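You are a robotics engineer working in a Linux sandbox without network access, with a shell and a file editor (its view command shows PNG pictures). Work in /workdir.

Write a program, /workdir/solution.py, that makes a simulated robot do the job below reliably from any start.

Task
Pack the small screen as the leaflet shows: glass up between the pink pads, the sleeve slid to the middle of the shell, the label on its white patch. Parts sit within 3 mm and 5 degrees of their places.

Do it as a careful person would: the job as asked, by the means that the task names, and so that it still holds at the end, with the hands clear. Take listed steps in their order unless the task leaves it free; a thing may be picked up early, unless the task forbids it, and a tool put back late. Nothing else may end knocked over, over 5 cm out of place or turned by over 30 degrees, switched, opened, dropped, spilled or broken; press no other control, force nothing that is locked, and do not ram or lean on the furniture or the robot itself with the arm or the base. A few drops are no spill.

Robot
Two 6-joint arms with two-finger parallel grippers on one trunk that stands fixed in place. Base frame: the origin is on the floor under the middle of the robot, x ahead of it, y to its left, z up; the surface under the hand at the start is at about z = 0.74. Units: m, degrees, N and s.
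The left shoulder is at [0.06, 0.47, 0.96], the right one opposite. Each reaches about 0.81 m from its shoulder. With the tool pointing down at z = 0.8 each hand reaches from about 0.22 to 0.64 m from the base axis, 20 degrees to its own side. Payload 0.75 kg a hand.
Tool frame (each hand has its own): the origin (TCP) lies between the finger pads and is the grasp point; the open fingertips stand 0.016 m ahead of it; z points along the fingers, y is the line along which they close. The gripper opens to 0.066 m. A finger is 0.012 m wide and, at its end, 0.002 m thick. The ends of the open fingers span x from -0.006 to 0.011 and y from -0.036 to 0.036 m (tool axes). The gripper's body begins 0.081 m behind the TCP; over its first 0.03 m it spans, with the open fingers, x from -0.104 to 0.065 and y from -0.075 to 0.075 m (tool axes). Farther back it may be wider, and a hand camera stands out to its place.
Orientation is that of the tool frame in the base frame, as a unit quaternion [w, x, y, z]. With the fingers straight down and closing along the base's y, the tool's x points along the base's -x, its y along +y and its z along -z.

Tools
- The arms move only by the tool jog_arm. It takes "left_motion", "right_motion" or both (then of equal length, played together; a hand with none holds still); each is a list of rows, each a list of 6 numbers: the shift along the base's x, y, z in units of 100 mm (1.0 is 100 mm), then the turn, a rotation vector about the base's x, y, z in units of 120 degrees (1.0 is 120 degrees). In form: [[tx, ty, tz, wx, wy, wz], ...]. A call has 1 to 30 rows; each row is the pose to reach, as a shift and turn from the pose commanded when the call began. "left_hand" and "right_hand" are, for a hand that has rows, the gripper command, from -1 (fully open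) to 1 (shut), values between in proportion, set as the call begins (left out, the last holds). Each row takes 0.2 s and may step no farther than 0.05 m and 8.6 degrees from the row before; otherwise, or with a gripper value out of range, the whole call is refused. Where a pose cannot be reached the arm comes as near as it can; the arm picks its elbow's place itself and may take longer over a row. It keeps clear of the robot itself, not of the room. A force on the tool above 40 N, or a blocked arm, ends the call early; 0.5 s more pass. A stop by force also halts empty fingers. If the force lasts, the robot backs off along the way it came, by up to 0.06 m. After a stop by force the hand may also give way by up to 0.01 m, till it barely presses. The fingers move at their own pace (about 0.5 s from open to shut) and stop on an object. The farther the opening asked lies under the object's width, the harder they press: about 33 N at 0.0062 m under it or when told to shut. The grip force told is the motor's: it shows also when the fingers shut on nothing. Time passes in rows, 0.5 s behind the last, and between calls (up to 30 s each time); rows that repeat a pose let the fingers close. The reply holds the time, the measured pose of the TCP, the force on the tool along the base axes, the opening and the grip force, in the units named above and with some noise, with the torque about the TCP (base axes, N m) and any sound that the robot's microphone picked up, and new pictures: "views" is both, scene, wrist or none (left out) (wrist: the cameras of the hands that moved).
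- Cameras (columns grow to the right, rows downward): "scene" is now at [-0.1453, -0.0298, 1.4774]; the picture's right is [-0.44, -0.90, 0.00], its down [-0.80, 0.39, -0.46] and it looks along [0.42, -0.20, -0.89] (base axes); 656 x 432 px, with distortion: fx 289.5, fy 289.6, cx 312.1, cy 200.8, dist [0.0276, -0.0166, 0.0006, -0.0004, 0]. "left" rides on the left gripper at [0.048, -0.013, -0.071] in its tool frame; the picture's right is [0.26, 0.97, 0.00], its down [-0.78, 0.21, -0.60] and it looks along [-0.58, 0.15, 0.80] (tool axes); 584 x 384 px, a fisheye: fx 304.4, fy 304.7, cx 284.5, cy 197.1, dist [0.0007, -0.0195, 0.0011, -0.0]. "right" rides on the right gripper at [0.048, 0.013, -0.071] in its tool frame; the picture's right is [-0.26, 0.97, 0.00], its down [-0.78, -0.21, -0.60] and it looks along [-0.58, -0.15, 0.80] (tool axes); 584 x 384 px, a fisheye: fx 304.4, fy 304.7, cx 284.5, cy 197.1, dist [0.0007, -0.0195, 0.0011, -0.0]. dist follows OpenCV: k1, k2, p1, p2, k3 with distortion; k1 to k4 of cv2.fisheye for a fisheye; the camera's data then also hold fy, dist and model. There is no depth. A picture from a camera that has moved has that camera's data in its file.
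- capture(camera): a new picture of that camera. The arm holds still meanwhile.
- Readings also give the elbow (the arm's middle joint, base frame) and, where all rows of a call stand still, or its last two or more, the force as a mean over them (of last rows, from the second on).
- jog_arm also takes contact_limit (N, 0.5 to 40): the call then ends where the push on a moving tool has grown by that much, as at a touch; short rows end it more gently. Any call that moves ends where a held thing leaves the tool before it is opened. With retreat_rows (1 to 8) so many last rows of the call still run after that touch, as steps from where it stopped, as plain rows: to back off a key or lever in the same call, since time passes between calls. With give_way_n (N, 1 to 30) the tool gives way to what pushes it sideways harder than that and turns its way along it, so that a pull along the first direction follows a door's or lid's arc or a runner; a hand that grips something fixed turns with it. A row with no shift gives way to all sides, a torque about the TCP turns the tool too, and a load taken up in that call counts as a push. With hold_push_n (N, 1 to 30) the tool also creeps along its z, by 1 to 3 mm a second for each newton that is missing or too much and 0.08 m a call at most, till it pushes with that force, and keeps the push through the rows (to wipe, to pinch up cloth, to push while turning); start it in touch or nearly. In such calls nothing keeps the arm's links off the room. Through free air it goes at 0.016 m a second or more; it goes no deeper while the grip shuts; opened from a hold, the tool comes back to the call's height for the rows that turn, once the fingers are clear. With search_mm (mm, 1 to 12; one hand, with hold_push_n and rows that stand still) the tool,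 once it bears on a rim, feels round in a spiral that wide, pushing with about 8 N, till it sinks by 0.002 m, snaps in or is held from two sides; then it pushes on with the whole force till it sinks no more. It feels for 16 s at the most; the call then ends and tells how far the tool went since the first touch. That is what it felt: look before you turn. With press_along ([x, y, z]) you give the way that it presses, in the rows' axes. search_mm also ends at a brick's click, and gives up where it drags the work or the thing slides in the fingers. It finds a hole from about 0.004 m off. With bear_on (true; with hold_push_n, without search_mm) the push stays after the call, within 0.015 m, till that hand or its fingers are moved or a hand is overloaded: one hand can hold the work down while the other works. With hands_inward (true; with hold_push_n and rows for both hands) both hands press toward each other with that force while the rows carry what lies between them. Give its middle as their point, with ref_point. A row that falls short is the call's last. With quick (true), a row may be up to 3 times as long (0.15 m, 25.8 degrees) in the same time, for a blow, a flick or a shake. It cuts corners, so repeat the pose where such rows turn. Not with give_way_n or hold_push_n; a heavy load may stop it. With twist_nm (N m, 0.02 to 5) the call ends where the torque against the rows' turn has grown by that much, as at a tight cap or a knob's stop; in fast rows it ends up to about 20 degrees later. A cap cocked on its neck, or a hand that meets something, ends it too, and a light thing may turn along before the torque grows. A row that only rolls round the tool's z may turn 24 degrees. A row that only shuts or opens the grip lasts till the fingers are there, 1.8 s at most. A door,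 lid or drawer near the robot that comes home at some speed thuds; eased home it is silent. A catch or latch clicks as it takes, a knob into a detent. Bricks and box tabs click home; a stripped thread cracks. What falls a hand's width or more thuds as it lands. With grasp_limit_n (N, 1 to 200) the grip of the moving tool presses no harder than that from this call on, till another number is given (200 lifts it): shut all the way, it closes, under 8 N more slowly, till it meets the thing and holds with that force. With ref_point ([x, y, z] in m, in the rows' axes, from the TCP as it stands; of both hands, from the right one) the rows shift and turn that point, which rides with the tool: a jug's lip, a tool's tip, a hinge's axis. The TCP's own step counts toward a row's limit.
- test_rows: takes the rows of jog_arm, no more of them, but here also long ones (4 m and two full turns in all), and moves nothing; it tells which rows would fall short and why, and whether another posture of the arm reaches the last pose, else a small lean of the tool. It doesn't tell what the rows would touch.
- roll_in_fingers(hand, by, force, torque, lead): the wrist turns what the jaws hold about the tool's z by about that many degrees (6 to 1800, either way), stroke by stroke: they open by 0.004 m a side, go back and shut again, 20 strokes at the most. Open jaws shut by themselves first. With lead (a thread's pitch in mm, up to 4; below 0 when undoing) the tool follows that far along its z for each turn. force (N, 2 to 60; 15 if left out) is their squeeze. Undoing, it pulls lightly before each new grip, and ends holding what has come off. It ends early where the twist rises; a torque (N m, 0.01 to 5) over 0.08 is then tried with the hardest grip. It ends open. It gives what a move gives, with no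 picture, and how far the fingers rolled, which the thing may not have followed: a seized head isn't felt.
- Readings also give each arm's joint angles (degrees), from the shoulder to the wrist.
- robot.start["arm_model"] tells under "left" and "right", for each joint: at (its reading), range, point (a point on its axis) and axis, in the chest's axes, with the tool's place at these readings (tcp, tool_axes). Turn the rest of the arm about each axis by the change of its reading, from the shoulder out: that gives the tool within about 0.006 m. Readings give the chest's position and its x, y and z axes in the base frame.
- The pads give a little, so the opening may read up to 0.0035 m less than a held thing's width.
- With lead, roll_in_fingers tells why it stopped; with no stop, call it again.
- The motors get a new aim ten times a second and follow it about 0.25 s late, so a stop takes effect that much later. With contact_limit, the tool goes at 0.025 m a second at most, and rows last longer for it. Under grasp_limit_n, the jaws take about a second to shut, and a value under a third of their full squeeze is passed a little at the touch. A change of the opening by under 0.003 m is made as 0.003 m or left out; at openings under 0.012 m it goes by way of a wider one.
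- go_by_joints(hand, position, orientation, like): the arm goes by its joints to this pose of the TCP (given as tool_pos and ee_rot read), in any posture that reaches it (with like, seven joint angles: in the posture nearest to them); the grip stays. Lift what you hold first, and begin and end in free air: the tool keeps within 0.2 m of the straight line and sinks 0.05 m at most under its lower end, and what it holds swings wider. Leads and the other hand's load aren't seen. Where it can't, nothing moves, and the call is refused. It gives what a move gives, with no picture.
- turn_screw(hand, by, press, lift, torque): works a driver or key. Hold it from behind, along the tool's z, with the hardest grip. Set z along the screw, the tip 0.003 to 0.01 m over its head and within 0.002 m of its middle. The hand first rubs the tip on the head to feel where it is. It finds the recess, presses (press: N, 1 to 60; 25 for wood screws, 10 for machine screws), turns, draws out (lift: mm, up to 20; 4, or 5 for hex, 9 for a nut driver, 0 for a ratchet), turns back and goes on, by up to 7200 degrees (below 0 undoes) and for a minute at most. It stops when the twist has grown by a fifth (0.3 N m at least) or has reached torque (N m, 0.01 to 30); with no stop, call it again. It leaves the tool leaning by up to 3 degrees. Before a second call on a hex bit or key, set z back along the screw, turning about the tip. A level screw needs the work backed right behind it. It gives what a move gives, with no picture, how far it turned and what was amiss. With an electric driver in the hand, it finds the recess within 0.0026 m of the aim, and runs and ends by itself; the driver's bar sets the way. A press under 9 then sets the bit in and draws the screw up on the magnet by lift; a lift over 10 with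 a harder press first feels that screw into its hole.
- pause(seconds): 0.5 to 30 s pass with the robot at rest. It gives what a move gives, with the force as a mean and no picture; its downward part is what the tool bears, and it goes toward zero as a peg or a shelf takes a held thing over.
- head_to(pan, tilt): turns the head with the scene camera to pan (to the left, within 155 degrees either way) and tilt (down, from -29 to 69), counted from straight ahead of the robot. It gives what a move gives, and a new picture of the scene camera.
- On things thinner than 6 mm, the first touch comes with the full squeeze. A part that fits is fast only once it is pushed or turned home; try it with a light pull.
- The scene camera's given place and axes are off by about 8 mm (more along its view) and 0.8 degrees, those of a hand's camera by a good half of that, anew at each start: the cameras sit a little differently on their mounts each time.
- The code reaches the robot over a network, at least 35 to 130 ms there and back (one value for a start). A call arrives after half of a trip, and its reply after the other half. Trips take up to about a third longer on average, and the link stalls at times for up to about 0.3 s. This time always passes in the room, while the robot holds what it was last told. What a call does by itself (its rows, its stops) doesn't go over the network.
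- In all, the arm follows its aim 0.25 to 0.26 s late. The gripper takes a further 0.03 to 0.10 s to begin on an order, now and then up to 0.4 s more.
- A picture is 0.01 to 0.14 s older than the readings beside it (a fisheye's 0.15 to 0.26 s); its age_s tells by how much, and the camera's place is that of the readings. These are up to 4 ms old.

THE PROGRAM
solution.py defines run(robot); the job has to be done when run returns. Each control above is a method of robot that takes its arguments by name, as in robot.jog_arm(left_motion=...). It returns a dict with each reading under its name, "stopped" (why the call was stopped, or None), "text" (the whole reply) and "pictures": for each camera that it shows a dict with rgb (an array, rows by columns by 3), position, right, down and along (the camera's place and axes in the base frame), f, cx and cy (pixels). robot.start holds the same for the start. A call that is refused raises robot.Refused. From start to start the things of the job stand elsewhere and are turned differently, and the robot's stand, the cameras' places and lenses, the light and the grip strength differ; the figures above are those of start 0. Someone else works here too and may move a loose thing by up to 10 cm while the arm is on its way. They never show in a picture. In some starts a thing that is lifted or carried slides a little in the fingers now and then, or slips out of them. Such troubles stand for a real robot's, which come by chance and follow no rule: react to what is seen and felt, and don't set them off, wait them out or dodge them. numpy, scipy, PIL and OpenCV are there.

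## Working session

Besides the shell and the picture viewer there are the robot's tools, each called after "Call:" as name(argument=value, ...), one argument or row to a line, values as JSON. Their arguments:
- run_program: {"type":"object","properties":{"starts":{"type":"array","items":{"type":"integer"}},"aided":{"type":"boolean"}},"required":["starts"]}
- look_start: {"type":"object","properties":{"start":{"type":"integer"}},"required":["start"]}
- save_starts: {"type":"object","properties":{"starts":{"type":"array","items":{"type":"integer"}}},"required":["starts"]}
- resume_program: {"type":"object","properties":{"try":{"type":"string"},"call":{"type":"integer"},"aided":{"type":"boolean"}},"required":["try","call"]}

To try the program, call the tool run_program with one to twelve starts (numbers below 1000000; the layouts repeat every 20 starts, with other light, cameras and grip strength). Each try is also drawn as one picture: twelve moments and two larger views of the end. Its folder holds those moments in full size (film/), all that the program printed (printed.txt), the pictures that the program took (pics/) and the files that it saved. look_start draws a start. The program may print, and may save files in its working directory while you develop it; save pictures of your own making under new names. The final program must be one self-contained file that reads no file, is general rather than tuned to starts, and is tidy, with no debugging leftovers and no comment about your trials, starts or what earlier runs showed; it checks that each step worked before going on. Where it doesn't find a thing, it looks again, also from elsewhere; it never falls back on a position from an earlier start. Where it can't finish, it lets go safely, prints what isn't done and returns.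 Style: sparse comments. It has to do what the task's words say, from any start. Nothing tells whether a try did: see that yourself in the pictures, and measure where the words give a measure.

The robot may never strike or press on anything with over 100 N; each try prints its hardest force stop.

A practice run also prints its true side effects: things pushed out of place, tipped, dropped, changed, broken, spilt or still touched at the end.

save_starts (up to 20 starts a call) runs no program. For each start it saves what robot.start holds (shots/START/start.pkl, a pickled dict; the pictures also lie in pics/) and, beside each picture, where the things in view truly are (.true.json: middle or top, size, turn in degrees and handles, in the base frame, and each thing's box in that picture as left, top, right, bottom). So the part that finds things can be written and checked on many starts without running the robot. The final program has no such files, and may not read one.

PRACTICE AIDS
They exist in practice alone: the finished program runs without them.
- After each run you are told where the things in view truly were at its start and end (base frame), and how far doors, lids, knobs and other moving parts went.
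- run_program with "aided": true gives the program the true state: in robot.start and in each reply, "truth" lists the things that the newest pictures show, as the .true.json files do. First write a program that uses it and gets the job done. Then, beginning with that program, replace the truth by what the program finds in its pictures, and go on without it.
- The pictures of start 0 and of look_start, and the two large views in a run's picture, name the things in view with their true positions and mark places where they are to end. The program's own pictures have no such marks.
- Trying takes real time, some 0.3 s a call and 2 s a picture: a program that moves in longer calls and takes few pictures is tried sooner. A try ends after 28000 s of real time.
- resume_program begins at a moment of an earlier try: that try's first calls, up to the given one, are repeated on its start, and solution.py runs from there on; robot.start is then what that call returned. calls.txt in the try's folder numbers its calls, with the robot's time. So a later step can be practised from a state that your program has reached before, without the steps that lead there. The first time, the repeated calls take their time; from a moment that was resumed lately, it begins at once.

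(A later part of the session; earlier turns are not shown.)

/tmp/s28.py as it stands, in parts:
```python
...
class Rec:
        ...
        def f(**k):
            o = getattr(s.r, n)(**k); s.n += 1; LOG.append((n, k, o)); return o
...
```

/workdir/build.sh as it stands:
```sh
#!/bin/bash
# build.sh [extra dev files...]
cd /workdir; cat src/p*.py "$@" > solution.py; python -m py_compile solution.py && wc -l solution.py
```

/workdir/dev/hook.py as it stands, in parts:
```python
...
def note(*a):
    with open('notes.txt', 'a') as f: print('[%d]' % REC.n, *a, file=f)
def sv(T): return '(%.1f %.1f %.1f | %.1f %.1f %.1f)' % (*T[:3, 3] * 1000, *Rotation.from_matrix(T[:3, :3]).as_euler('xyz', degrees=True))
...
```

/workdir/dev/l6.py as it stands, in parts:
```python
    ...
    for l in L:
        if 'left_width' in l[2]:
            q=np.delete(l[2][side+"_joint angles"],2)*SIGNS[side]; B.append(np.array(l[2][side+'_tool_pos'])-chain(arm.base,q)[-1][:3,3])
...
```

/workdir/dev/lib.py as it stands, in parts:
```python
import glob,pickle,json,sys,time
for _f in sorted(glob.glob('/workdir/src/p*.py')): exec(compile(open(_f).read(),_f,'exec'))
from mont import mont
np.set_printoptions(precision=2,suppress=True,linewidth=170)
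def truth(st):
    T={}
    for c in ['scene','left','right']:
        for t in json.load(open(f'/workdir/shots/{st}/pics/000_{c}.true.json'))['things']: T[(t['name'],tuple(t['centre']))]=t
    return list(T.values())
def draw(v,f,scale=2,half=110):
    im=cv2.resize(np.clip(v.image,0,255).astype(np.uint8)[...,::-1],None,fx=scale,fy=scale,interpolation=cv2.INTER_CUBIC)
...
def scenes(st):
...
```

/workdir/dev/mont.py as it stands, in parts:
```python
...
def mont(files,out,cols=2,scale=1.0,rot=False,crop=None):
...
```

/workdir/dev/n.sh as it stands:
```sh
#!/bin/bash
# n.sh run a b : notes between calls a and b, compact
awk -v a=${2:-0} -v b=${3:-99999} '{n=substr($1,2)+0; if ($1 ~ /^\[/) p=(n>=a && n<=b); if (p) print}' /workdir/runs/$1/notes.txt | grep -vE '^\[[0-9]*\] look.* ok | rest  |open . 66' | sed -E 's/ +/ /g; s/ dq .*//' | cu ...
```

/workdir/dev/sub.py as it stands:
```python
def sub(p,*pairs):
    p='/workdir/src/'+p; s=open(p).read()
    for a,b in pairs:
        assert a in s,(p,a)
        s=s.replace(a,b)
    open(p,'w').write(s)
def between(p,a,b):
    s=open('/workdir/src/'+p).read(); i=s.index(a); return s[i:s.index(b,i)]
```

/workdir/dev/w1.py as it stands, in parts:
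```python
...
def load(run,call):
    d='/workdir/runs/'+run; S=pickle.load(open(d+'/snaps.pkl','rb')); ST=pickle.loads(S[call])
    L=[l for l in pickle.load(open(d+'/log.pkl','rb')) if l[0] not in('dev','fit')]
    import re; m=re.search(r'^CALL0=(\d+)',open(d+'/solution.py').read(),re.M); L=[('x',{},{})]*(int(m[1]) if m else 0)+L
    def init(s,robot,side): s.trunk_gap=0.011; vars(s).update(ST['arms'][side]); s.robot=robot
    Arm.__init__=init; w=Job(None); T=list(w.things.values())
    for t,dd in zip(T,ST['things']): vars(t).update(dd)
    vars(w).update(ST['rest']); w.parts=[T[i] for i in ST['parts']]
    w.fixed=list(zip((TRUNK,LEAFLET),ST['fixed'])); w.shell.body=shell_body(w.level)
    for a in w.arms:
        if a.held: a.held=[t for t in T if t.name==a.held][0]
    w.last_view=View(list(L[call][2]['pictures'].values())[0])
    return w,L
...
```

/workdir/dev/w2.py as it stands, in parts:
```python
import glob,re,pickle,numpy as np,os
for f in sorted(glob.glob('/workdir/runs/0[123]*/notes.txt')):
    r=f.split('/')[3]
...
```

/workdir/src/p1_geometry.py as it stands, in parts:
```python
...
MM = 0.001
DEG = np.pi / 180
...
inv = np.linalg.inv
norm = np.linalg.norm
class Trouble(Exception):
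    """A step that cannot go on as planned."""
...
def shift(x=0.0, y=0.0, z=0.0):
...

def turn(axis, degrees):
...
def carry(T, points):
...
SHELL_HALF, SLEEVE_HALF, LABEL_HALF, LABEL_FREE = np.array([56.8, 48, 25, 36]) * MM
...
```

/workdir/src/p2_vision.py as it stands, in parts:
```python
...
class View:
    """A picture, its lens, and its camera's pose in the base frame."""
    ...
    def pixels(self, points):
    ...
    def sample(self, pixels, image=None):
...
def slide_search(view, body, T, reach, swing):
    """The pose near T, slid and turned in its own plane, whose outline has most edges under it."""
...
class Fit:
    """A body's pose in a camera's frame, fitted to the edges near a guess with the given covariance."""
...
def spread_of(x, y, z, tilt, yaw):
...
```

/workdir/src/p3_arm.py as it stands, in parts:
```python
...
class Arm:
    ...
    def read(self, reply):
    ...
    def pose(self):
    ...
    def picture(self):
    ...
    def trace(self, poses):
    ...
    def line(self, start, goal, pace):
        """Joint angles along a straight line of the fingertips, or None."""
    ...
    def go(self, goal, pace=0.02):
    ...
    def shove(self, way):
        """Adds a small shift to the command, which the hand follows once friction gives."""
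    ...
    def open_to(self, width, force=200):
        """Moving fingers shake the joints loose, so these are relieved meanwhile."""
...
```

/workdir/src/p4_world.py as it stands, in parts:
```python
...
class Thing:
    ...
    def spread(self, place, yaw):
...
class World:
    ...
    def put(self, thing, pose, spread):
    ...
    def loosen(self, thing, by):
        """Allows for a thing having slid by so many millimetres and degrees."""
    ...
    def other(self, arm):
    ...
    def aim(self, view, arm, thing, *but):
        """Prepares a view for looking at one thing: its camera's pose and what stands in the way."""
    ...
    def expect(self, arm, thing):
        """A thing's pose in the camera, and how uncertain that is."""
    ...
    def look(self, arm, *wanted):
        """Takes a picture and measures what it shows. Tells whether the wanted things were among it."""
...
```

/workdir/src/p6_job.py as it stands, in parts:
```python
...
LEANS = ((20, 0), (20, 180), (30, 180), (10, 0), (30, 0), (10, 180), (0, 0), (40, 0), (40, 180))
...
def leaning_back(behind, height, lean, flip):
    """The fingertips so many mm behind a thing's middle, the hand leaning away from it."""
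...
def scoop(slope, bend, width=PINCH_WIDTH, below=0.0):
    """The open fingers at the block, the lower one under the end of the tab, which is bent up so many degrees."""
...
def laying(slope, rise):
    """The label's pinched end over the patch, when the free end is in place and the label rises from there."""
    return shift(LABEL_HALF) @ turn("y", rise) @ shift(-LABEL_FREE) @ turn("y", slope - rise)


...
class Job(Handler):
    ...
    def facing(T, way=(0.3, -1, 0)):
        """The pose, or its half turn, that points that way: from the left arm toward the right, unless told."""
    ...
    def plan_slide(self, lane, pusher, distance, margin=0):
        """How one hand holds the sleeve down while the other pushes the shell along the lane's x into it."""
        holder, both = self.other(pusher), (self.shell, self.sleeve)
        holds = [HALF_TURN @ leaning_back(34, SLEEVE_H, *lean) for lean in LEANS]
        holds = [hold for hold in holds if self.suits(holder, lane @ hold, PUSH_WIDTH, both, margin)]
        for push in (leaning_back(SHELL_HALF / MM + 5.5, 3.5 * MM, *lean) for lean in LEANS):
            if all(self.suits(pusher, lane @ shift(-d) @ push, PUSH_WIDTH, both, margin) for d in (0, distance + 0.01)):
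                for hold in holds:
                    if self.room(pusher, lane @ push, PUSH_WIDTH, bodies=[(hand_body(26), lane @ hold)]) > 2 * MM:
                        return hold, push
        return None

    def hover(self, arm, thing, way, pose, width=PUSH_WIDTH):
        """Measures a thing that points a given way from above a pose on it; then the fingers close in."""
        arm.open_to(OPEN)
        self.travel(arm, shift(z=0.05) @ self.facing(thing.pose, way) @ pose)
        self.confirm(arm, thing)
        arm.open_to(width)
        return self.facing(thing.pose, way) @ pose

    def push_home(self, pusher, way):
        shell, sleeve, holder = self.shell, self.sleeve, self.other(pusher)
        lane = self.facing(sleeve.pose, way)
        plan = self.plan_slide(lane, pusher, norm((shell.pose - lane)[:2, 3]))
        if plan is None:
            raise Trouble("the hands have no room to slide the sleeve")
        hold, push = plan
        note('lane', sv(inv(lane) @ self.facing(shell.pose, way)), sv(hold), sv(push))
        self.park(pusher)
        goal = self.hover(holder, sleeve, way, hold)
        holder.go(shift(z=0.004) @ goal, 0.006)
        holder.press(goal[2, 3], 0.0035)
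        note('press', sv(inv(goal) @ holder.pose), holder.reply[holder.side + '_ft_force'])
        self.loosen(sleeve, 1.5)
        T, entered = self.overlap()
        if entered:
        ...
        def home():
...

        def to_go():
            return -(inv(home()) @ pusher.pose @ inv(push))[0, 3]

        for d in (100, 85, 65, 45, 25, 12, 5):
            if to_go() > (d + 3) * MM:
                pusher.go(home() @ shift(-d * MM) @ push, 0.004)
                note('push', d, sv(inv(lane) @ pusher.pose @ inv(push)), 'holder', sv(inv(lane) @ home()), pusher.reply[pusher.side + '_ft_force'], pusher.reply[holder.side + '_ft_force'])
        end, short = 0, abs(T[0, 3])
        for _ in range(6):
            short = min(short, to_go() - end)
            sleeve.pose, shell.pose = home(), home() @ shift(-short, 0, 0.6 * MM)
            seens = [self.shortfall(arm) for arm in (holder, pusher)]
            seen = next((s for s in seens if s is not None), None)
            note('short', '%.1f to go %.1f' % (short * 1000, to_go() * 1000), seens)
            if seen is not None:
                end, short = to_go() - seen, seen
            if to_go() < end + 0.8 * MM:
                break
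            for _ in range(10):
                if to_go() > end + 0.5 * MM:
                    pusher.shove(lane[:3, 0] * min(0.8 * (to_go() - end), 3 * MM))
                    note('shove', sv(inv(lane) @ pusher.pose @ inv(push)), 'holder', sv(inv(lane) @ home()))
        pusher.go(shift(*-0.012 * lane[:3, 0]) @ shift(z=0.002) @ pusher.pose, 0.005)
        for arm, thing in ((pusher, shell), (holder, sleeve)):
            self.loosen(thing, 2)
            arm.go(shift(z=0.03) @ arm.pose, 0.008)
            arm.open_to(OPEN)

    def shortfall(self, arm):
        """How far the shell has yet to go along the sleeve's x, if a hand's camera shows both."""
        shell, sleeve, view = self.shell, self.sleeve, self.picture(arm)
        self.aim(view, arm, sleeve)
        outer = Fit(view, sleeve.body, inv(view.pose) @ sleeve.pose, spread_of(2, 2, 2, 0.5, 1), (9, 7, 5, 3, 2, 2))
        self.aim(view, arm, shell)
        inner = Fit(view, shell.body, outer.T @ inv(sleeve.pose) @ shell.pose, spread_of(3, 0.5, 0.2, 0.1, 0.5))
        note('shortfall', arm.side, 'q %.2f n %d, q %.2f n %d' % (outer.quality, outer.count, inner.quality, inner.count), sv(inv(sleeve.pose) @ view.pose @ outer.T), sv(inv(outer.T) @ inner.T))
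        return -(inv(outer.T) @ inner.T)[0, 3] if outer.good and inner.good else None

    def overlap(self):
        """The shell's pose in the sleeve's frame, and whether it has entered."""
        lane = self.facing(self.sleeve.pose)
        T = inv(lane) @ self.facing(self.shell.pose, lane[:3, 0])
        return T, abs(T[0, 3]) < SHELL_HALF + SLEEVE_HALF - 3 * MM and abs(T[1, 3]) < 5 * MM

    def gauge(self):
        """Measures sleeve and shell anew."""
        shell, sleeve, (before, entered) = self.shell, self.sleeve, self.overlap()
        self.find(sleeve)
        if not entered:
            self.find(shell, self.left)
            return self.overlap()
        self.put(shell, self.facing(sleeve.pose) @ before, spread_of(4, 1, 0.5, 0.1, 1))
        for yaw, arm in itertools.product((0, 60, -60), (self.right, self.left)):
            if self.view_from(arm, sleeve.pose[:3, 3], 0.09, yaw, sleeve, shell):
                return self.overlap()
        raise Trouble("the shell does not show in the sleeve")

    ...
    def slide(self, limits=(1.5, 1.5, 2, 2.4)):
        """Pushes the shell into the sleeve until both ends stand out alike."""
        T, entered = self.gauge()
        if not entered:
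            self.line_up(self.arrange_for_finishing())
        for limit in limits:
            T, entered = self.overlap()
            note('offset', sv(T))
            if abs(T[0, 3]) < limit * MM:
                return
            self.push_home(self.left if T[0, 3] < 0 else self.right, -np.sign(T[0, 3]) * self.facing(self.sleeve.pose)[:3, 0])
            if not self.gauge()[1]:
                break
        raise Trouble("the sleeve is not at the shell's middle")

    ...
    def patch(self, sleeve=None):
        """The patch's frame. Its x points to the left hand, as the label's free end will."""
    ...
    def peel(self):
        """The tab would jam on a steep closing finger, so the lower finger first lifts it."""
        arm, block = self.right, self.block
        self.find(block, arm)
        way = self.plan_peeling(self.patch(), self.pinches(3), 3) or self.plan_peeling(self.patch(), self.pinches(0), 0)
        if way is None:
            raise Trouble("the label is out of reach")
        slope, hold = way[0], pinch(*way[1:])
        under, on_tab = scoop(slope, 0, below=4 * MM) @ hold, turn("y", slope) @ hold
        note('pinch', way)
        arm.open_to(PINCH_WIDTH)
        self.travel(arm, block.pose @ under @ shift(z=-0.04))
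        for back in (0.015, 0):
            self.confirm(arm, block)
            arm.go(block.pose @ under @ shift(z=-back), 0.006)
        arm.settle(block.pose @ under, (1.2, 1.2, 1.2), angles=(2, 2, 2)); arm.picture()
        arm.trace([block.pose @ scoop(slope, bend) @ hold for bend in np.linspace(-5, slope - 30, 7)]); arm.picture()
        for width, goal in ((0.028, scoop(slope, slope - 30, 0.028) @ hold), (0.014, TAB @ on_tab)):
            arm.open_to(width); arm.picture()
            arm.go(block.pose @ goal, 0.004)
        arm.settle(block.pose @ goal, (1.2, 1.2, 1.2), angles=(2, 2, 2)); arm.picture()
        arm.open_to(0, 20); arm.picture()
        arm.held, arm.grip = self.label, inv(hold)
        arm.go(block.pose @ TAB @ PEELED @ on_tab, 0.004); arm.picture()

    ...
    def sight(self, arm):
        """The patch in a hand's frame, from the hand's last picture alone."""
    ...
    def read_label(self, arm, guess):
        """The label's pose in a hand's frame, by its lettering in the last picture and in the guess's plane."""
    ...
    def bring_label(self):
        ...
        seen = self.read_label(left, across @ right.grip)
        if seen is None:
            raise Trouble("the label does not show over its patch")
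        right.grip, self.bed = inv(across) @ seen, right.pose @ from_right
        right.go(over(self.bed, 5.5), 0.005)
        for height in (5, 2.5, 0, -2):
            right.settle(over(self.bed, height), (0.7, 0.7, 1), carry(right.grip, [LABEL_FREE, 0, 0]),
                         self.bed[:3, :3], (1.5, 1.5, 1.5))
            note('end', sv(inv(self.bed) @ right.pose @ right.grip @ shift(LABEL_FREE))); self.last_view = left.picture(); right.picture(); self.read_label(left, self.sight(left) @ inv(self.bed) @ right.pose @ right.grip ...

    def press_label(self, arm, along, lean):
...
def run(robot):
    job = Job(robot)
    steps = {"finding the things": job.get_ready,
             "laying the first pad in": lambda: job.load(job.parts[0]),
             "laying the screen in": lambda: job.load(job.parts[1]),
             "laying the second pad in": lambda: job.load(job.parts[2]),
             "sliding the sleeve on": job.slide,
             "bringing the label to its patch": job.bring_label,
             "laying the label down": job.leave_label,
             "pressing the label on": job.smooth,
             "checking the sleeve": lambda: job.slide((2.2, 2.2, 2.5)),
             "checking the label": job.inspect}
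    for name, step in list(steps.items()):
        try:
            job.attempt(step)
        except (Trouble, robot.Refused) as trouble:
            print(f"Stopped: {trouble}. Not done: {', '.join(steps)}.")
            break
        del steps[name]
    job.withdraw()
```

View /workdir/v/a.png

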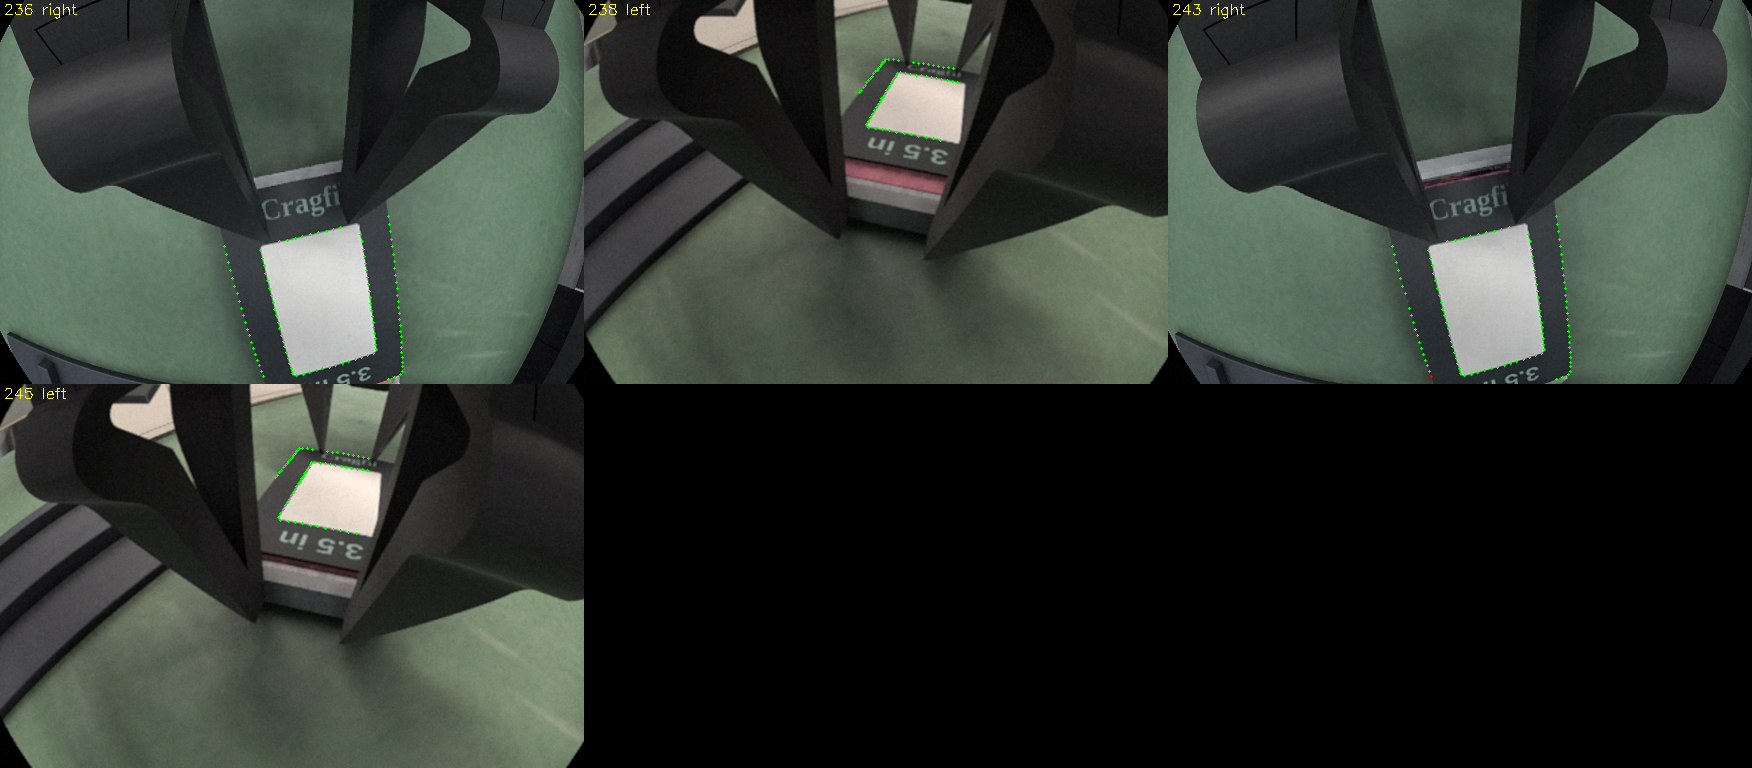

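```bash
cd /workdir; dev/n.sh 042_start24 340 440 | grep -vE 'sink|open' | cut -c1-150; cd dev; python show.py 042_start24 280-302 s=0.9 c=4 raw crop=60,40,524,384
```

```text
[340] settle r 7 off (-0.7 -0.2 0.0 | -0.6 0.1 -0.5)
[340] end (24.9 0.7 2.3 | -0.6 40.6 -0.1)
[344] sight left q 0.98 n 118 (0.1 0.3 -0.3 | -0.0 0.1 0.1)
[344] read 0.95 (-0.0 0.5 -0.0 | 0.0 0.0 -0.0)
[349] settle r 5 off (-0.2 -0.8 0.5 | -0.6 0.0 -0.8)
[349] end (25.6 0.2 -0.1 | -0.8 40.7 -0.0)
[353] sight left q 0.98 n 118 (0.3 0.1 -0.3 | -0.0 0.1 0.1)
[353] read 0.96 (-0.0 0.5 0.0 | 0.0 0.0 0.0)
[363] settle r 10 off (-0.1 -1.3 0.3 | -1.1 0.0 -1.5)
[363] end (25.5 0.1 -1.8 | -1.6 41.1 -0.1)
[367] sight left q 0.99 n 120 (0.3 -0.1 -0.4 | -0.0 0.2 -0.0)
[367] read 0.95 (-0.5 0.0 -0.0 | 0.0 0.0 0.0)
[371] settle r 3 off (-0.4 0.6 -0.6 | -0.6 0.3 -0.2)
[371] laid (-0.6 0.4 -0.6 | -0.2 0.6 -0.3)
[374] dab (19.6 0.3 1.2 | 0.1 -0.5 0.1) [-1.1, 1.8, 6.0]
[390] l shell q 0.92 n 52 d 210 chi 8.6 inn (0.6 -1.8 0.6 | -0.4 0.4 -0.8) (354.3 -61.7 741.0 | -0.0 -0.1 -60.8)
[390] l sleeve q 0.95 n 147 d 211 chi 1.8 inn (0.6 -0.4 -0.4 | -0.3 -0.7 -0.9) (353.9 -61.3 740.0 | -0.0 0.0 -61.4)
[393] l sleeve q 0.99 n 149 d 156 chi 5.5 inn (1.7 -0.4 0.1 | -0.2 -0.1 -0.1) (354.0 -61.6 740.0 | -0.0 -0.0 -61.5)
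[396] dab (23.3 1.0 0.2 | 0.0 -0.4 -0.1) [-3.0, 3.8, 6.0]
[399] dab (14.3 1.3 0.5 | 0.1 -0.7 0.0) [-2.0, 3.5, 4.2]
[402] dab (3.3 -0.2 0.6 | -0.2 -0.7 -0.1) [-1.1, 2.2, 2.7]
[405] dab (-8.1 0.5 0.6 | 0.0 -0.6 -0.0) [1.8, -0.7, 1.6]
[408] dab (-16.0 0.1 0.5 | 0.1 -1.0 0.0) [-2.6, 5.6, 7.8]
[416] r shell q 0.96 n 49 d 215 chi 3.3 inn (0.4 -0.9 0.6 | -0.0 -0.0 -0.6) (354.2 -61.9 741.1 | -0.0 -0.1 -60.9)
[416] r sleeve q 0.88 n 141 d 217 chi 0.3 inn (0.1 0.3 -0.4 | -0.1 -0.1 -0.1) (354.1 -61.5 740.0 | -0.0 -0.0 -61.6)
[419] r sleeve q 0.89 n 154 d 195 chi 1.8 inn (0.4 -0.3 -0.2 | -0.2 -0.1 0.0) (354.1 -61.7 740.0 | -0.0 -0.0 -61.6)
[419] r shell q 0.96 n 50 d 193 chi 1.2 inn (0.0 -0.9 1.0 | 0.0 0.4 -0.4) (354.1 -62.0 741.2 | -0.0 -0.1 -61.3)
[419] offset (0.4 -0.3 1.2 | 0.0 -0.1 0.2)
[426] l shell q 0.87 n 38 d 149 chi 2.3 inn (-0.2 -0.4 -0.5 | -0.0 -0.8 -0.1) (353.9 -61.9 741.3 | 0.0 -0.1 -61.2)
[426] l sleeve q 0.98 n 153 d 151 chi 1.8 inn (0.5 -0.2 -0.3 | -0.2 0.1 -0.0) (354.1 -61.6 740.0 | -0.0 0.0 -61.5)
[426] sight left q 0.98 n 153 (0.2 -0.0 -0.3 | -0.1 0.0 -0.0)
[426] read 0.97 (-1.5 -0.5 -0.0 | 0.0 0.0 0.0)
[281, 284, 287, 291, 295, 299]
```

View /workdir/v/a.png

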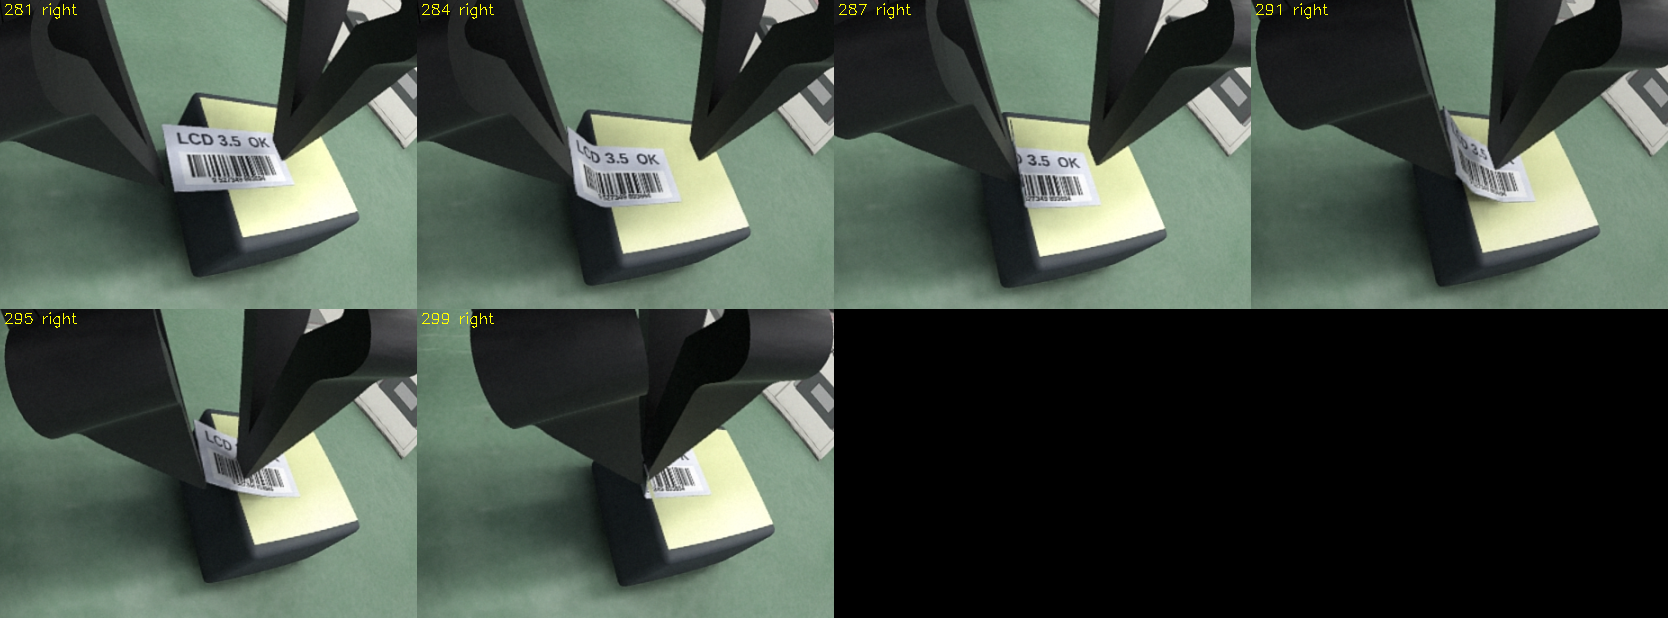

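```bash
cd /workdir; cat > /tmp/e2.py <<'E'
exec(open('/workdir/dev/sub.py').read())
sub('p6_job.py',
(between('p6_job.py','    def shortfall(self','    def overlap(self'),''),
(between('p6_job.py','        end, short = 0, abs','        pusher.go(shift(*-0.012'),'''        # Near the end, the pushing hand's own camera tells how far its fingers are from the sleeve.
        sleeve.pose, shell.pose = home() @ inv(lane) @ sleeve.pose, home() @ shift(-min(to_go(), abs(T[0, 3])), 0, 0.6 * MM)
        self.loosen(sleeve, 2)
        self.look(pusher, sleeve)
        lane, held_at = self.facing(sleeve.pose, way) @ shift(lead), holder.pose
        for _ in range(12):
            if to_go() > 0.5 * MM:
                pusher.shove(lane[:3, 0] * min(0.8 * to_go(), 3 * MM))
                note('shove', sv(inv(lane) @ pusher.pose @ inv(push)), 'holder', sv(inv(lane) @ home()))
        self.put(shell, self.facing(sleeve.pose) @ shift(z=0.6 * MM), shell.spread(2, 2))
'''),
('''        for arm, thing in ((pusher, shell), (holder, sleeve)):
            self.loosen(thing, 2)
''','''        self.loosen(sleeve, 2)
        for arm in (pusher, holder):
'''),
('''    def push_home(self, pusher, way):
        shell, sleeve, holder = self.shell, self.sleeve, self.other(pusher)
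        lane = self.facing(sleeve.pose, way)
        plan = self.plan_slide(lane, pusher, norm((shell.pose - lane)[:2, 3]))
        if plan is None:
            raise Trouble("the hands have no room to slide the sleeve")
        hold, push = plan
''','''    def push_home(self, pusher, way, hold, push, lead):
        shell, sleeve, holder = self.shell, self.sleeve, self.other(pusher)
        lane = self.facing(sleeve.pose, way)
'''),
('''        for push in (leaning_back(SHELL_HALF / MM + 5.5, 3.5 * MM, *lean) for lean in LEANS):''',
 '''        for push in (leaning_back(SHELL_HALF / MM + 6.4 - lean / 10, 3.5 * MM, lean, flip) for lean, flip in LEANS):'''),
(between('p6_job.py','        for limit in limits:','        raise Trouble("the sleeve is not at'),'''        last, lead = None, 0
        for limit in limits:
            offset = self.overlap()[0][0, 3]
            note('offset', sv(self.overlap()[0]))
            pusher, way = self.left if offset < 0 else self.right, -np.sign(offset) * self.facing(self.sleeve.pose)[:3, 0]
            plan = self.plan_slide(self.facing(self.sleeve.pose, way), pusher, abs(offset))
            if abs(offset) < (limit if plan else 2.7) * MM:
                return
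            if plan is None:
                raise Trouble("the hands have no room to slide the sleeve")
            last, lead = pusher, (lead + MM) * (pusher is last)
            self.push_home(pusher, way, *plan, lead)
            if not self.gauge()[1]:
                break
'''),
('''        self.put(shell, self.facing(sleeve.pose) @ before, spread_of(4, 1, 0.5, 0.1, 1))''',
 '''        self.put(shell, self.facing(sleeve.pose) @ shift(before[0, 3], 0, 0.6 * MM), spread_of(4, 1, 0.5, 0.1, 1))'''),
('''    return shift(LABEL_HALF) @ turn("y", rise) @ shift(-LABEL_FREE) @ turn("y", slope - rise)''',
 '''    chord = LABEL_FREE * (1 - ((slope - rise) * DEG) ** 2 / 8)
    return shift(LABEL_HALF) @ turn("y", rise) @ shift(-chord) @ turn("y", slope - rise)'''),
('''        except (Trouble, robot.Refused) as trouble:
            print(f"Stopped''','''        except Exception as trouble:
            note(traceback.format_exc())
            print(f"Stopped'''),
('''angles=(2, 2, 2)); arm.picture()
        arm.trace([block.pose @ scoop(slope, bend) @ hold for bend in np.linspace(-5, slope - 30, 7)]); arm.picture()''',
'''angles=(2, 2, 2)); arm.picture()
        arm.trace([block.pose @ scoop(slope, bend) @ hold for bend in np.linspace(-5, slope - 30, 7)])'''),
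('arm.open_to(width); arm.picture()','arm.open_to(width)'),
('''        arm.open_to(0, 20); arm.picture()''','''        arm.open_to(0, 20)'''),
('''; self.last_view = left.picture(); right.picture(); self.read_label(left, self.sight(left) @ inv(self.bed) @ right.pose @ right.grip)''','''
        left.picture()'''))
E
python /tmp/e2.py; ./build.sh dev/hook.py
```

```text
1823 solution.py
```

Call:
run_program(
  starts=[40,51,41,42,43,45],
)

```text
start 40: the program ran to its end; ended at 669 s after 438 calls; force stops 0; side effects: none; picture: runs/043_start40/film.png
truly, at the start (base frame, m): moulded screen shell middle [0.388, -0.142, 0.747], turned -178.0 degrees; foam pad middle [0.439, 0.03, 0.756], turned 17.0 degrees; small phone screen middle [0.41, 0.121, 0.756], turned 17.0 degrees; foam pad middle [0.382, 0.211, 0.756], turned 17.0 degrees; card sleeve middle [0.432, -0.275, 0.749], turned -21.0 degrees; sleeve label middle [0.295, -0.397, 0.785], turned 20.0 degrees; ribbed pad rest middle [0.41, 0.121, 0.747], turned -73.0 degrees; label block middle [0.32, -0.388, 0.762], turned -70.0 degrees; sleeve leaflet middle [0.68, -0.005, 0.873], turned -80.0 degrees
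truly, at the end (base frame, m): moulded screen shell middle [0.347, -0.084, 0.748], turned 115.0 degrees; foam pad middle [0.348, -0.084, 0.752], turned -65.0 degrees; card sleeve middle [0.347, -0.084, 0.749], turned 115.0 degrees; sleeve label middle [0.349, -0.082, 0.757], turned 114.0 degrees; label block middle [0.32, -0.388, 0.762], turned -70.0 degrees; ribbed pad rest middle [0.41, 0.121, 0.747], turned -73.0 degrees
label (0.4 -2.9 -0.0 | 0.0 0.0 -1.0)

start 51: the program ran to its end; ended at 1368 s after 872 calls; force stops 0; side effects: none; picture: runs/043_start51/film.png
truly, at the start (base frame, m): moulded screen shell middle [0.34, -0.211, 0.747], turned -145.0 degrees; foam pad middle [0.323, 0.018, 0.756], turned -14.0 degrees; small phone screen middle [0.347, 0.11, 0.756], turned -14.0 degrees; foam pad middle [0.37, 0.202, 0.756], turned -14.0 degrees; card sleeve middle [0.48, -0.356, 0.749], turned 124.0 degrees; sleeve label middle [0.331, -0.468, 0.785], turned -11.0 degrees; label block middle [0.357, -0.473, 0.762], turned -101.0 degrees; ribbed pad rest middle [0.347, 0.11, 0.747], turned -104.0 degrees; sleeve leaflet middle [0.586, -0.07, 0.873], turned -89.0 degrees
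truly, at the end (base frame, m): moulded screen shell middle [0.277, -0.126, 0.748], turned 109.0 degrees; small phone screen middle [0.278, -0.127, 0.749], turned 109.0 degrees; foam pad middle [0.277, -0.127, 0.752], turned 109.0 degrees; card sleeve middle [0.278, -0.128, 0.749], turned -71.0 degrees; sleeve label middle [0.279, -0.124, 0.757], turned 108.0 degrees; label block middle [0.358, -0.473, 0.762], turned -101.0 degrees; ribbed pad rest middle [0.347, 0.11, 0.747], turned -104.0 degrees
TROUBLE the second pad does not lie in the shell
TROUBLE the left arm was stopped: stopped in row 2 (left hand): the held thing left the tool; the commanded pose is now the measured one
label (4.0 -2.4 0.0 | 0.0 0.0 -1.0)
label (4.0 -2.4 0.0 | 0.0 0.0 -1.0)
TROUBLE the label does not lie on the middle of its patch
label (4.0 -2.4 -0.0 | 0.0 0.0 -1.0)
label (4.0 -2.4 -0.0 | 0.0 0.0 -1.0)
TROUBLE the label does not lie on the middle of its patch
label (4.0 -2.4 -0.0 | 0.0 0.0 -1.0)
label (4.0 -2.4 -0.0 | 0.0 0.0 -1.0)
TROUBLE the label does not lie on the middle of its patch
label (4.0 -2.4 0.0 | 0.0 0.0 -1.0)
label (4.0 -2.4 0.0 | 0.0 0.0 -1.0)
TROUBLE the label does not lie on the middle of its patch
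label (4.0 -2.4 0.0 | 0.0 0.0 -1.0)
label (4.0 -2.4 -0.0 | 0.0 0.0 -1.0)
TROUBLE the label does not lie on the middle of its patch
label (4.0 -2.4 0.0 | 0.0 0.0 -1.0)
label (4.0 -2.4 0.0 | 0.0 0.0 -1.0)
TROUBLE the label does not lie on the middle of its patch
label (4.0 -2.4 -0.0 | 0.0 0.0 -1.0)
label (4.0 -2.4 -0.0 | 0.0 0.0 -1.0)
TROUBLE the label does not lie on the middle of its patch
label (4.0 -2.4 0.0 | 0.0 0.0 -1.0)
label (4.0 -2.4 -0.0 | 0.0 0.0 -1.0)
TROUBLE the label does not lie on the middle of its patch
label (4.0 -2.4 0.0 | 0.0 0.0 -1.0)
label (4.0 -2.4 -0.0 | 0.0 0.0 -1.0)
TROUBLE the label does not lie on the middle of its patch
label (4.0 -2.4 0.0 | 0.0 0.0 -1.0)
label (4.0 -2.4 -0.0 | 0.0 0.0 -1.0)
TROUBLE the label does not lie on the middle of its patch
Stopped: the label does not lie on the middle of its patch. Not done: checking the label.

start 41: the program ran to its end; ended at 769 s after 477 calls; force stops 0; side effects: none; picture: runs/043_start41/film.png
truly, at the start (base frame, m): moulded screen shell middle [0.25, -0.128, 0.747], turned 9.0 degrees; foam pad middle [0.385, 0.027, 0.756], turned 21.0 degrees; small phone screen middle [0.351, 0.116, 0.756], turned 21.0 degrees; foam pad middle [0.316, 0.204, 0.756], turned 21.0 degrees; card sleeve middle [0.394, -0.143, 0.749], turned 5.0 degrees; sleeve label middle [0.437, -0.359, 0.785], turned -2.0 degrees; label block middle [0.464, -0.36, 0.762], turned -92.0 degrees; ribbed pad rest middle [0.351, 0.116, 0.747], turned -69.0 degrees; sleeve leaflet middle [0.615, 0.01, 0.873], turned -92.0 degrees
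truly, at the end (base frame, m): moulded screen shell middle [0.304, -0.157, 0.748], turned -76.0 degrees; foam pad middle [0.303, -0.156, 0.752], turned -76.0 degrees; card sleeve middle [0.304, -0.156, 0.749], turned -76.0 degrees; sleeve label middle [0.305, -0.155, 0.757], turned 105.0 degrees; label block middle [0.464, -0.36, 0.762], turned -92.0 degrees; ribbed pad rest middle [0.351, 0.116, 0.747], turned -69.0 degrees; sealed ampelvo carton middle [0.717, 0.435, 0.791], turned -93.0 degrees
TROUBLE the left arm was stopped: stopped in row 4 (left hand): the held thing left the tool; the commanded pose is now the measured one
label (1.0 -1.1 0.0 | -0.0 0.0 1.0)

start 42: the program ran to its end; ended at 712 s after 477 calls; force stops 0; side effects: none; picture: runs/043_start42/film.png
truly, at the start (base frame, m): moulded screen shell middle [0.364, -0.063, 0.747], turned -175.0 degrees; foam pad middle [0.393, 0.128, 0.756], turned -22.0 degrees; small phone screen middle [0.427, 0.216, 0.756], turned -22.0 degrees; foam pad middle [0.462, 0.305, 0.756], turned -22.0 degrees; card sleeve middle [0.43, -0.239, 0.749], turned -26.0 degrees; sleeve label middle [0.416, -0.428, 0.785], turned 11.0 degrees; label block middle [0.442, -0.423, 0.762], turned -79.0 degrees; ribbed pad rest middle [0.427, 0.216, 0.747], turned -112.0 degrees; sleeve leaflet middle [0.689, -0.028, 0.873], turned -86.0 degrees
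truly, at the end (base frame, m): moulded screen shell middle [0.348, -0.092, 0.748], turned 117.0 degrees; foam pad middle [0.348, -0.091, 0.752], turned -63.0 degrees; card sleeve middle [0.347, -0.091, 0.749], turned 117.0 degrees; sleeve label middle [0.348, -0.089, 0.757], turned 117.0 degrees; label block middle [0.443, -0.423, 0.762], turned -79.0 degrees; ribbed pad rest middle [0.427, 0.216, 0.747], turned -112.0 degrees
label (1.5 -1.4 -0.0 | 0.0 0.0 -1.0)

start 43: the program ran to its end; ended at 718 s after 472 calls; force stops 0; side effects: none; picture: runs/043_start43/film.png
truly, at the start (base frame, m): moulded screen shell middle [0.489, 0.019, 0.747], turned -139.0 degrees; foam pad middle [0.376, 0.192, 0.756], turned -3.0 degrees; small phone screen middle [0.38, 0.287, 0.756], turned -3.0 degrees; foam pad middle [0.385, 0.382, 0.756], turned -3.0 degrees; card sleeve middle [0.377, -0.137, 0.749], turned 142.0 degrees; sleeve label middle [0.567, -0.33, 0.785], turned 8.0 degrees; ribbed pad rest middle [0.38, 0.287, 0.747], turned -93.0 degrees; sleeve leaflet middle [0.742, 0.087, 0.873], turned -70.0 degrees; label block middle [0.594, -0.326, 0.762], turned -82.0 degrees
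truly, at the end (base frame, m): moulded screen shell middle [0.358, -0.093, 0.748], turned -63.0 degrees; foam pad middle [0.357, -0.092, 0.752], turned -63.0 degrees; card sleeve middle [0.358, -0.093, 0.749], turned -63.0 degrees; sleeve label middle [0.358, -0.092, 0.757], turned 116.0 degrees; ribbed pad rest middle [0.38, 0.287, 0.747], turned -93.0 degrees; label block middle [0.594, -0.326, 0.762], turned -82.0 degrees
label (1.0 -0.5 0.0 | 0.0 0.0 0.0)

start 45: the program ran to its end; ended at 823 s after 524 calls; force stops 0; side effects: none; picture: runs/043_start45/film.png
truly, at the start (base frame, m): moulded screen shell middle [0.44, -0.028, 0.747], turned 22.0 degrees; foam pad middle [0.417, 0.123, 0.756], turned -1.0 degrees; small phone screen middle [0.419, 0.218, 0.756], turned -1.0 degrees; foam pad middle [0.421, 0.313, 0.756], turned -1.0 degrees; card sleeve middle [0.353, -0.157, 0.749], turned -28.0 degrees; sleeve label middle [0.397, -0.411, 0.785], turned 7.0 degrees; ribbed pad rest middle [0.419, 0.218, 0.747], turned -91.0 degrees; label block middle [0.423, -0.408, 0.762], turned -83.0 degrees; sleeve leaflet middle [0.666, 0.079, 0.873], turned -81.0 degrees
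truly, at the end (base frame, m): moulded screen shell middle [0.355, -0.088, 0.748], turned -63.0 degrees; foam pad middle [0.354, -0.088, 0.752], turned -63.0 degrees; card sleeve middle [0.355, -0.09, 0.749], turned 117.0 degrees; sleeve label middle [0.356, -0.09, 0.757], turned 117.0 degrees; label block middle [0.423, -0.408, 0.762], turned -83.0 degrees; ribbed pad rest middle [0.419, 0.218, 0.747], turned -91.0 degrees
TROUBLE the sleeve is not where it was
label (-0.5 -0.3 -0.0 | 0.0 0.0 -1.0)
```

```bash
cd /workdir; for s in 40 51 42; do echo == $s; awk '/\] pinch/{p=1} p' runs/043_start$s/notes.txt | grep -E 'pinch|lay|label|sight|read|end|laid|dab|settle|open r' | head -24 | sed -E 's/ +/ /g' | cut -c1-120; done; cat > dev/l1.py <<'E'
# rectified patch plane in left pictures: touch, dab, release, final
from w1 import *
import sys,cv2,re
from mont import mont
ims=[]
for run in sys.argv[1:]:
  N=open('/workdir/runs/'+run+'/notes.txt').read()
  reads=[int(m) for m in re.findall(r'\[(\d+)\] read',N)]; laid=int(re.findall(r'\[(\d+)\] laid',N)[0])
  base=max(r for r in reads if r<laid); fin=min(r for r in reads if r>laid)
  w,L=load(run,base)
  caps=[n for n in range(base,fin) if L[n][0]=='capture' and 'left' in L[n][2]['pictures']]
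  ns=[base,max(c for c in caps if c<laid)]+[c for c in caps if c>laid][:2]+[fin]
  for n in ns:
    w,L=load(run,base if n<fin else n)
    cam,p=list(L[n][2]['pictures'].items())[0]; arm=getattr(w,cam); v=View(p)
    rd=[l[2] for l in L[:n] if 'left_width' in l[2]][-1]
    for a in w.arms: a.read(rd)
    v.pose=arm.pose@arm.camera; w.last_view=v
    w.aim(v,arm,w.sleeve); g0=w.expect(arm,w.sleeve)[0]; f=Fit(v,w.sleeve.body,slide_search(v,w.sleeve.body,g0,0.005,0),spread_of(3,3,2,0.3,1),(9,7,5,3,2,2))
    P=inv(v.pose)@w.patch(v.pose@f.T)
    g=np.stack(np.meshgrid(np.arange(36,-34,-1/6),np.arange(24,-24,-1/6),[0],indexing='ij'),-1)[:,:,0]*MM
    im=v.sample(v.pixels(carry(P,g)),np.asarray(p['rgb'],np.float32))[...,::-1]
    hi=np.percentile(im,90); im=np.clip((im/hi-0.3)*330,0,255).astype(np.uint8).copy()
    for hx,hy,c in((29,18,(0,255,0)),(25,13,(0,0,255))):
        for sx in(1,-1):
            for sy in(1,-1):
                u,vv=int((24-sy*hy)*6),int((36-sx*hx)*6); cv2.line(im,(u,vv),(u+sy*14,vv),c,1); cv2.line(im,(u,vv),(u,vv+sx*14),c,1)
    cv2.putText(im,run[-2:]+' '+str(n)+' q%.2f'%f.quality,(3,14),0,0.5,(0,255,255),1); ims.append(im)
mont(ims,'/workdir/v/a.png',5)
E
cd dev; python l1.py 043_start40 043_start51 043_start42
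```

```text
== 40
[323] pinch (60, -20, 90)
[324] open r 44.0 -> 44.0 f 0.1 moved [-0.31 0.43 -0. ]
[332] settle r 1 off (-1.0 -0.2 0.7 | 0.0 -0.3 -0.2)
[336] open r 28.0 -> 28.1 f 0.5 moved [ 0.52 -0.1 0.5 ]
[338] open r 14.0 -> 14.0 f 0.2 moved [ 0.06 -0.01 -0.01]
[340] settle r 1 off (-0.7 0.0 0.4 | 0.3 0.1 -0.2)
[344] open r 0.0 -> 0.2 f 5.2 moved [1.99 0.89 2.08]
[348] lay 40 (30, 0)
[357] label q 1.00 n 174 (0.4 -0.9 0.0 | -0.4 -0.2 -0.3)
[362] sight right q 1.00 n 74 (0.4 -0.1 0.4 | -0.0 -0.3 0.1)
[364] sight left q 0.96 n 116 (0.3 0.0 -0.3 | -0.0 0.1 -0.1)
[364] read 0.90 (-0.5 0.1 -0.0 | 0.0 0.0 1.0)
[367] settle r 2 off (-0.1 -0.2 -0.4 | 0.3 -0.2 -0.0)
[367] end (24.5 -0.3 5.0 | -0.3 40.3 -0.2)
[373] settle r 6 off (-0.4 1.2 -0.5 | 0.6 -0.2 -0.3)
[373] end (25.3 -0.7 3.4 | -0.7 40.5 -0.3)
[375] settle r 2 off (0.4 -0.1 0.6 | 0.7 -0.2 0.0)
[375] end (25.0 0.5 -0.6 | -0.3 40.6 -0.2)
[376] settle r 1 off (0.3 0.4 -0.3 | 0.6 -0.1 0.2)
[376] end (24.7 0.1 -1.8 | -0.1 40.7 -0.1)
[381] settle r 2 off (-0.2 -0.0 0.5 | 0.4 0.0 -0.3)
[381] laid (0.6 -0.0 0.0 | -0.4 0.3 0.0)
[384] dab (18.2 -0.1 1.4 | -0.1 -0.3 -0.2) [-1.6, 2.5, 3.9]
[387] open r 13.0 -> 13.2 f 0.1 moved [-1.41 0.09 0.62]
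== 51
[582] pinch (50, 20, 90)
[583] open r 44.0 -> 44.0 f 0.0 moved [-0.33 0.02 0. ]
[600] settle r 7 off (-0.0 -1.0 -0.7 | 0.5 -0.3 -0.6)
[604] open r 28.0 -> 28.1 f 0.1 moved [-0.99 0.03 -0.39]
[606] open r 14.0 -> 14.1 f 0.0 moved [-0.93 0.1 -0.39]
[618] settle r 11 off (0.6 -1.0 -0.8 | 1.4 -1.9 1.6)
[622] open r 0.0 -> 0.0 f 31.7 moved [0.34 1.09 1.72]
[626] lay 40 (30, 0)
[636] label q 1.00 n 174 (2.0 -0.2 0.0 | -0.1 -0.1 2.1)
[640] sight right q 0.96 n 100 (-0.0 0.1 -0.1 | -0.1 0.0 -0.1)
[642] sight left q 0.90 n 113 (0.1 0.0 -0.2 | 0.0 0.2 -0.0)
[642] read 0.92 (0.0 -0.3 0.0 | 0.0 0.0 1.0)
[649] settle r 6 off (-0.7 1.2 -0.2 | 0.5 -0.0 -0.0)
[649] end (25.3 -0.6 5.9 | 0.2 40.5 -0.0)
[656] settle r 7 off (-0.4 -1.1 0.3 | 0.5 0.3 1.1)
[656] end (24.4 -0.3 1.6 | 1.5 40.0 0.4)
[661] settle r 5 off (-0.3 0.6 0.4 | 0.8 -0.1 1.2)
[661] end (25.5 -0.5 0.2 | 1.3 40.3 -0.1)
[676] settle r 15 off (-0.4 0.5 0.5 | 1.2 0.4 1.4)
[676] end (25.3 -0.3 -2.0 | 2.1 40.5 0.6)
[683] settle r 4 off (0.5 -1.4 -0.1 | 0.7 -0.1 0.6)
[683] laid (0.1 0.4 -1.4 | 0.8 0.4 -0.1)
[686] dab (18.2 1.5 1.3 | 0.2 -0.2 -0.2) [-0.3, 2.8, 3.2]
[689] open r 13.0 -> 12.9 f 0.1 moved [-0.86 1.46 0.95]
== 42
[344] pinch (35, -20, 90)
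[345] open r 44.0 -> 44.0 f 0.1 moved [ 0.5 -0.34 0.19]
[354] settle r 0 off (-1.3 0.7 0.2 | -0.1 -0.1 -0.1)
[358] open r 28.0 -> 27.9 f 0.0 moved [-0.55 0.86 -0.21]
[360] open r 14.0 -> 13.9 f 0.1 moved [-0.44 0.13 -0.31]
[364] settle r 3 off (-0.6 -1.1 0.4 | 0.6 0.2 -0.4)
[368] open r 0.0 -> 0.0 f 31.5 moved [2.4 0.02 2.23]
[372] lay 40 (30, 0)
[383] label q 1.00 n 178 (1.9 -0.2 0.0 | -0.1 -0.2 -0.6)
[387] sight right q 0.99 n 74 (0.2 0.0 0.3 | -0.1 -0.3 0.1)
[389] sight left q 0.93 n 117 (0.2 0.0 -0.2 | -0.0 0.2 -0.0)
[389] read 0.92 (-1.0 0.1 -0.0 | 0.0 0.0 1.0)
[397] settle r 7 off (-0.7 0.2 -0.1 | 1.1 0.1 -0.7)
[397] end (24.9 -0.7 4.7 | -1.0 40.8 0.1)
[401] settle r 4 off (-0.7 0.0 -0.2 | 1.1 0.3 -0.4)
[401] end (24.6 -0.5 2.0 | -0.5 40.9 0.4)
[406] settle r 5 off (-0.6 0.8 -0.3 | 1.3 0.6 -0.5)
[406] end (25.0 -0.3 0.2 | -0.4 41.0 0.7)
[415] settle r 9 off (-0.2 0.2 0.8 | 0.6 0.3 0.3)
[415] end (25.5 0.3 -2.8 | 0.3 40.7 0.4)
[421] settle r 3 off (-0.2 -0.7 -0.1 | 0.4 0.1 0.3)
[421] laid (-0.0 -0.2 -0.7 | 0.1 0.5 0.1)
[424] dab (18.2 0.2 1.2 | 0.0 -0.5 -0.3) [-2.4, 3.9, 5.6]
[427] open r 13.0 -> 13.0 f 0.2 moved [-0.35 0.98 1.92]
```

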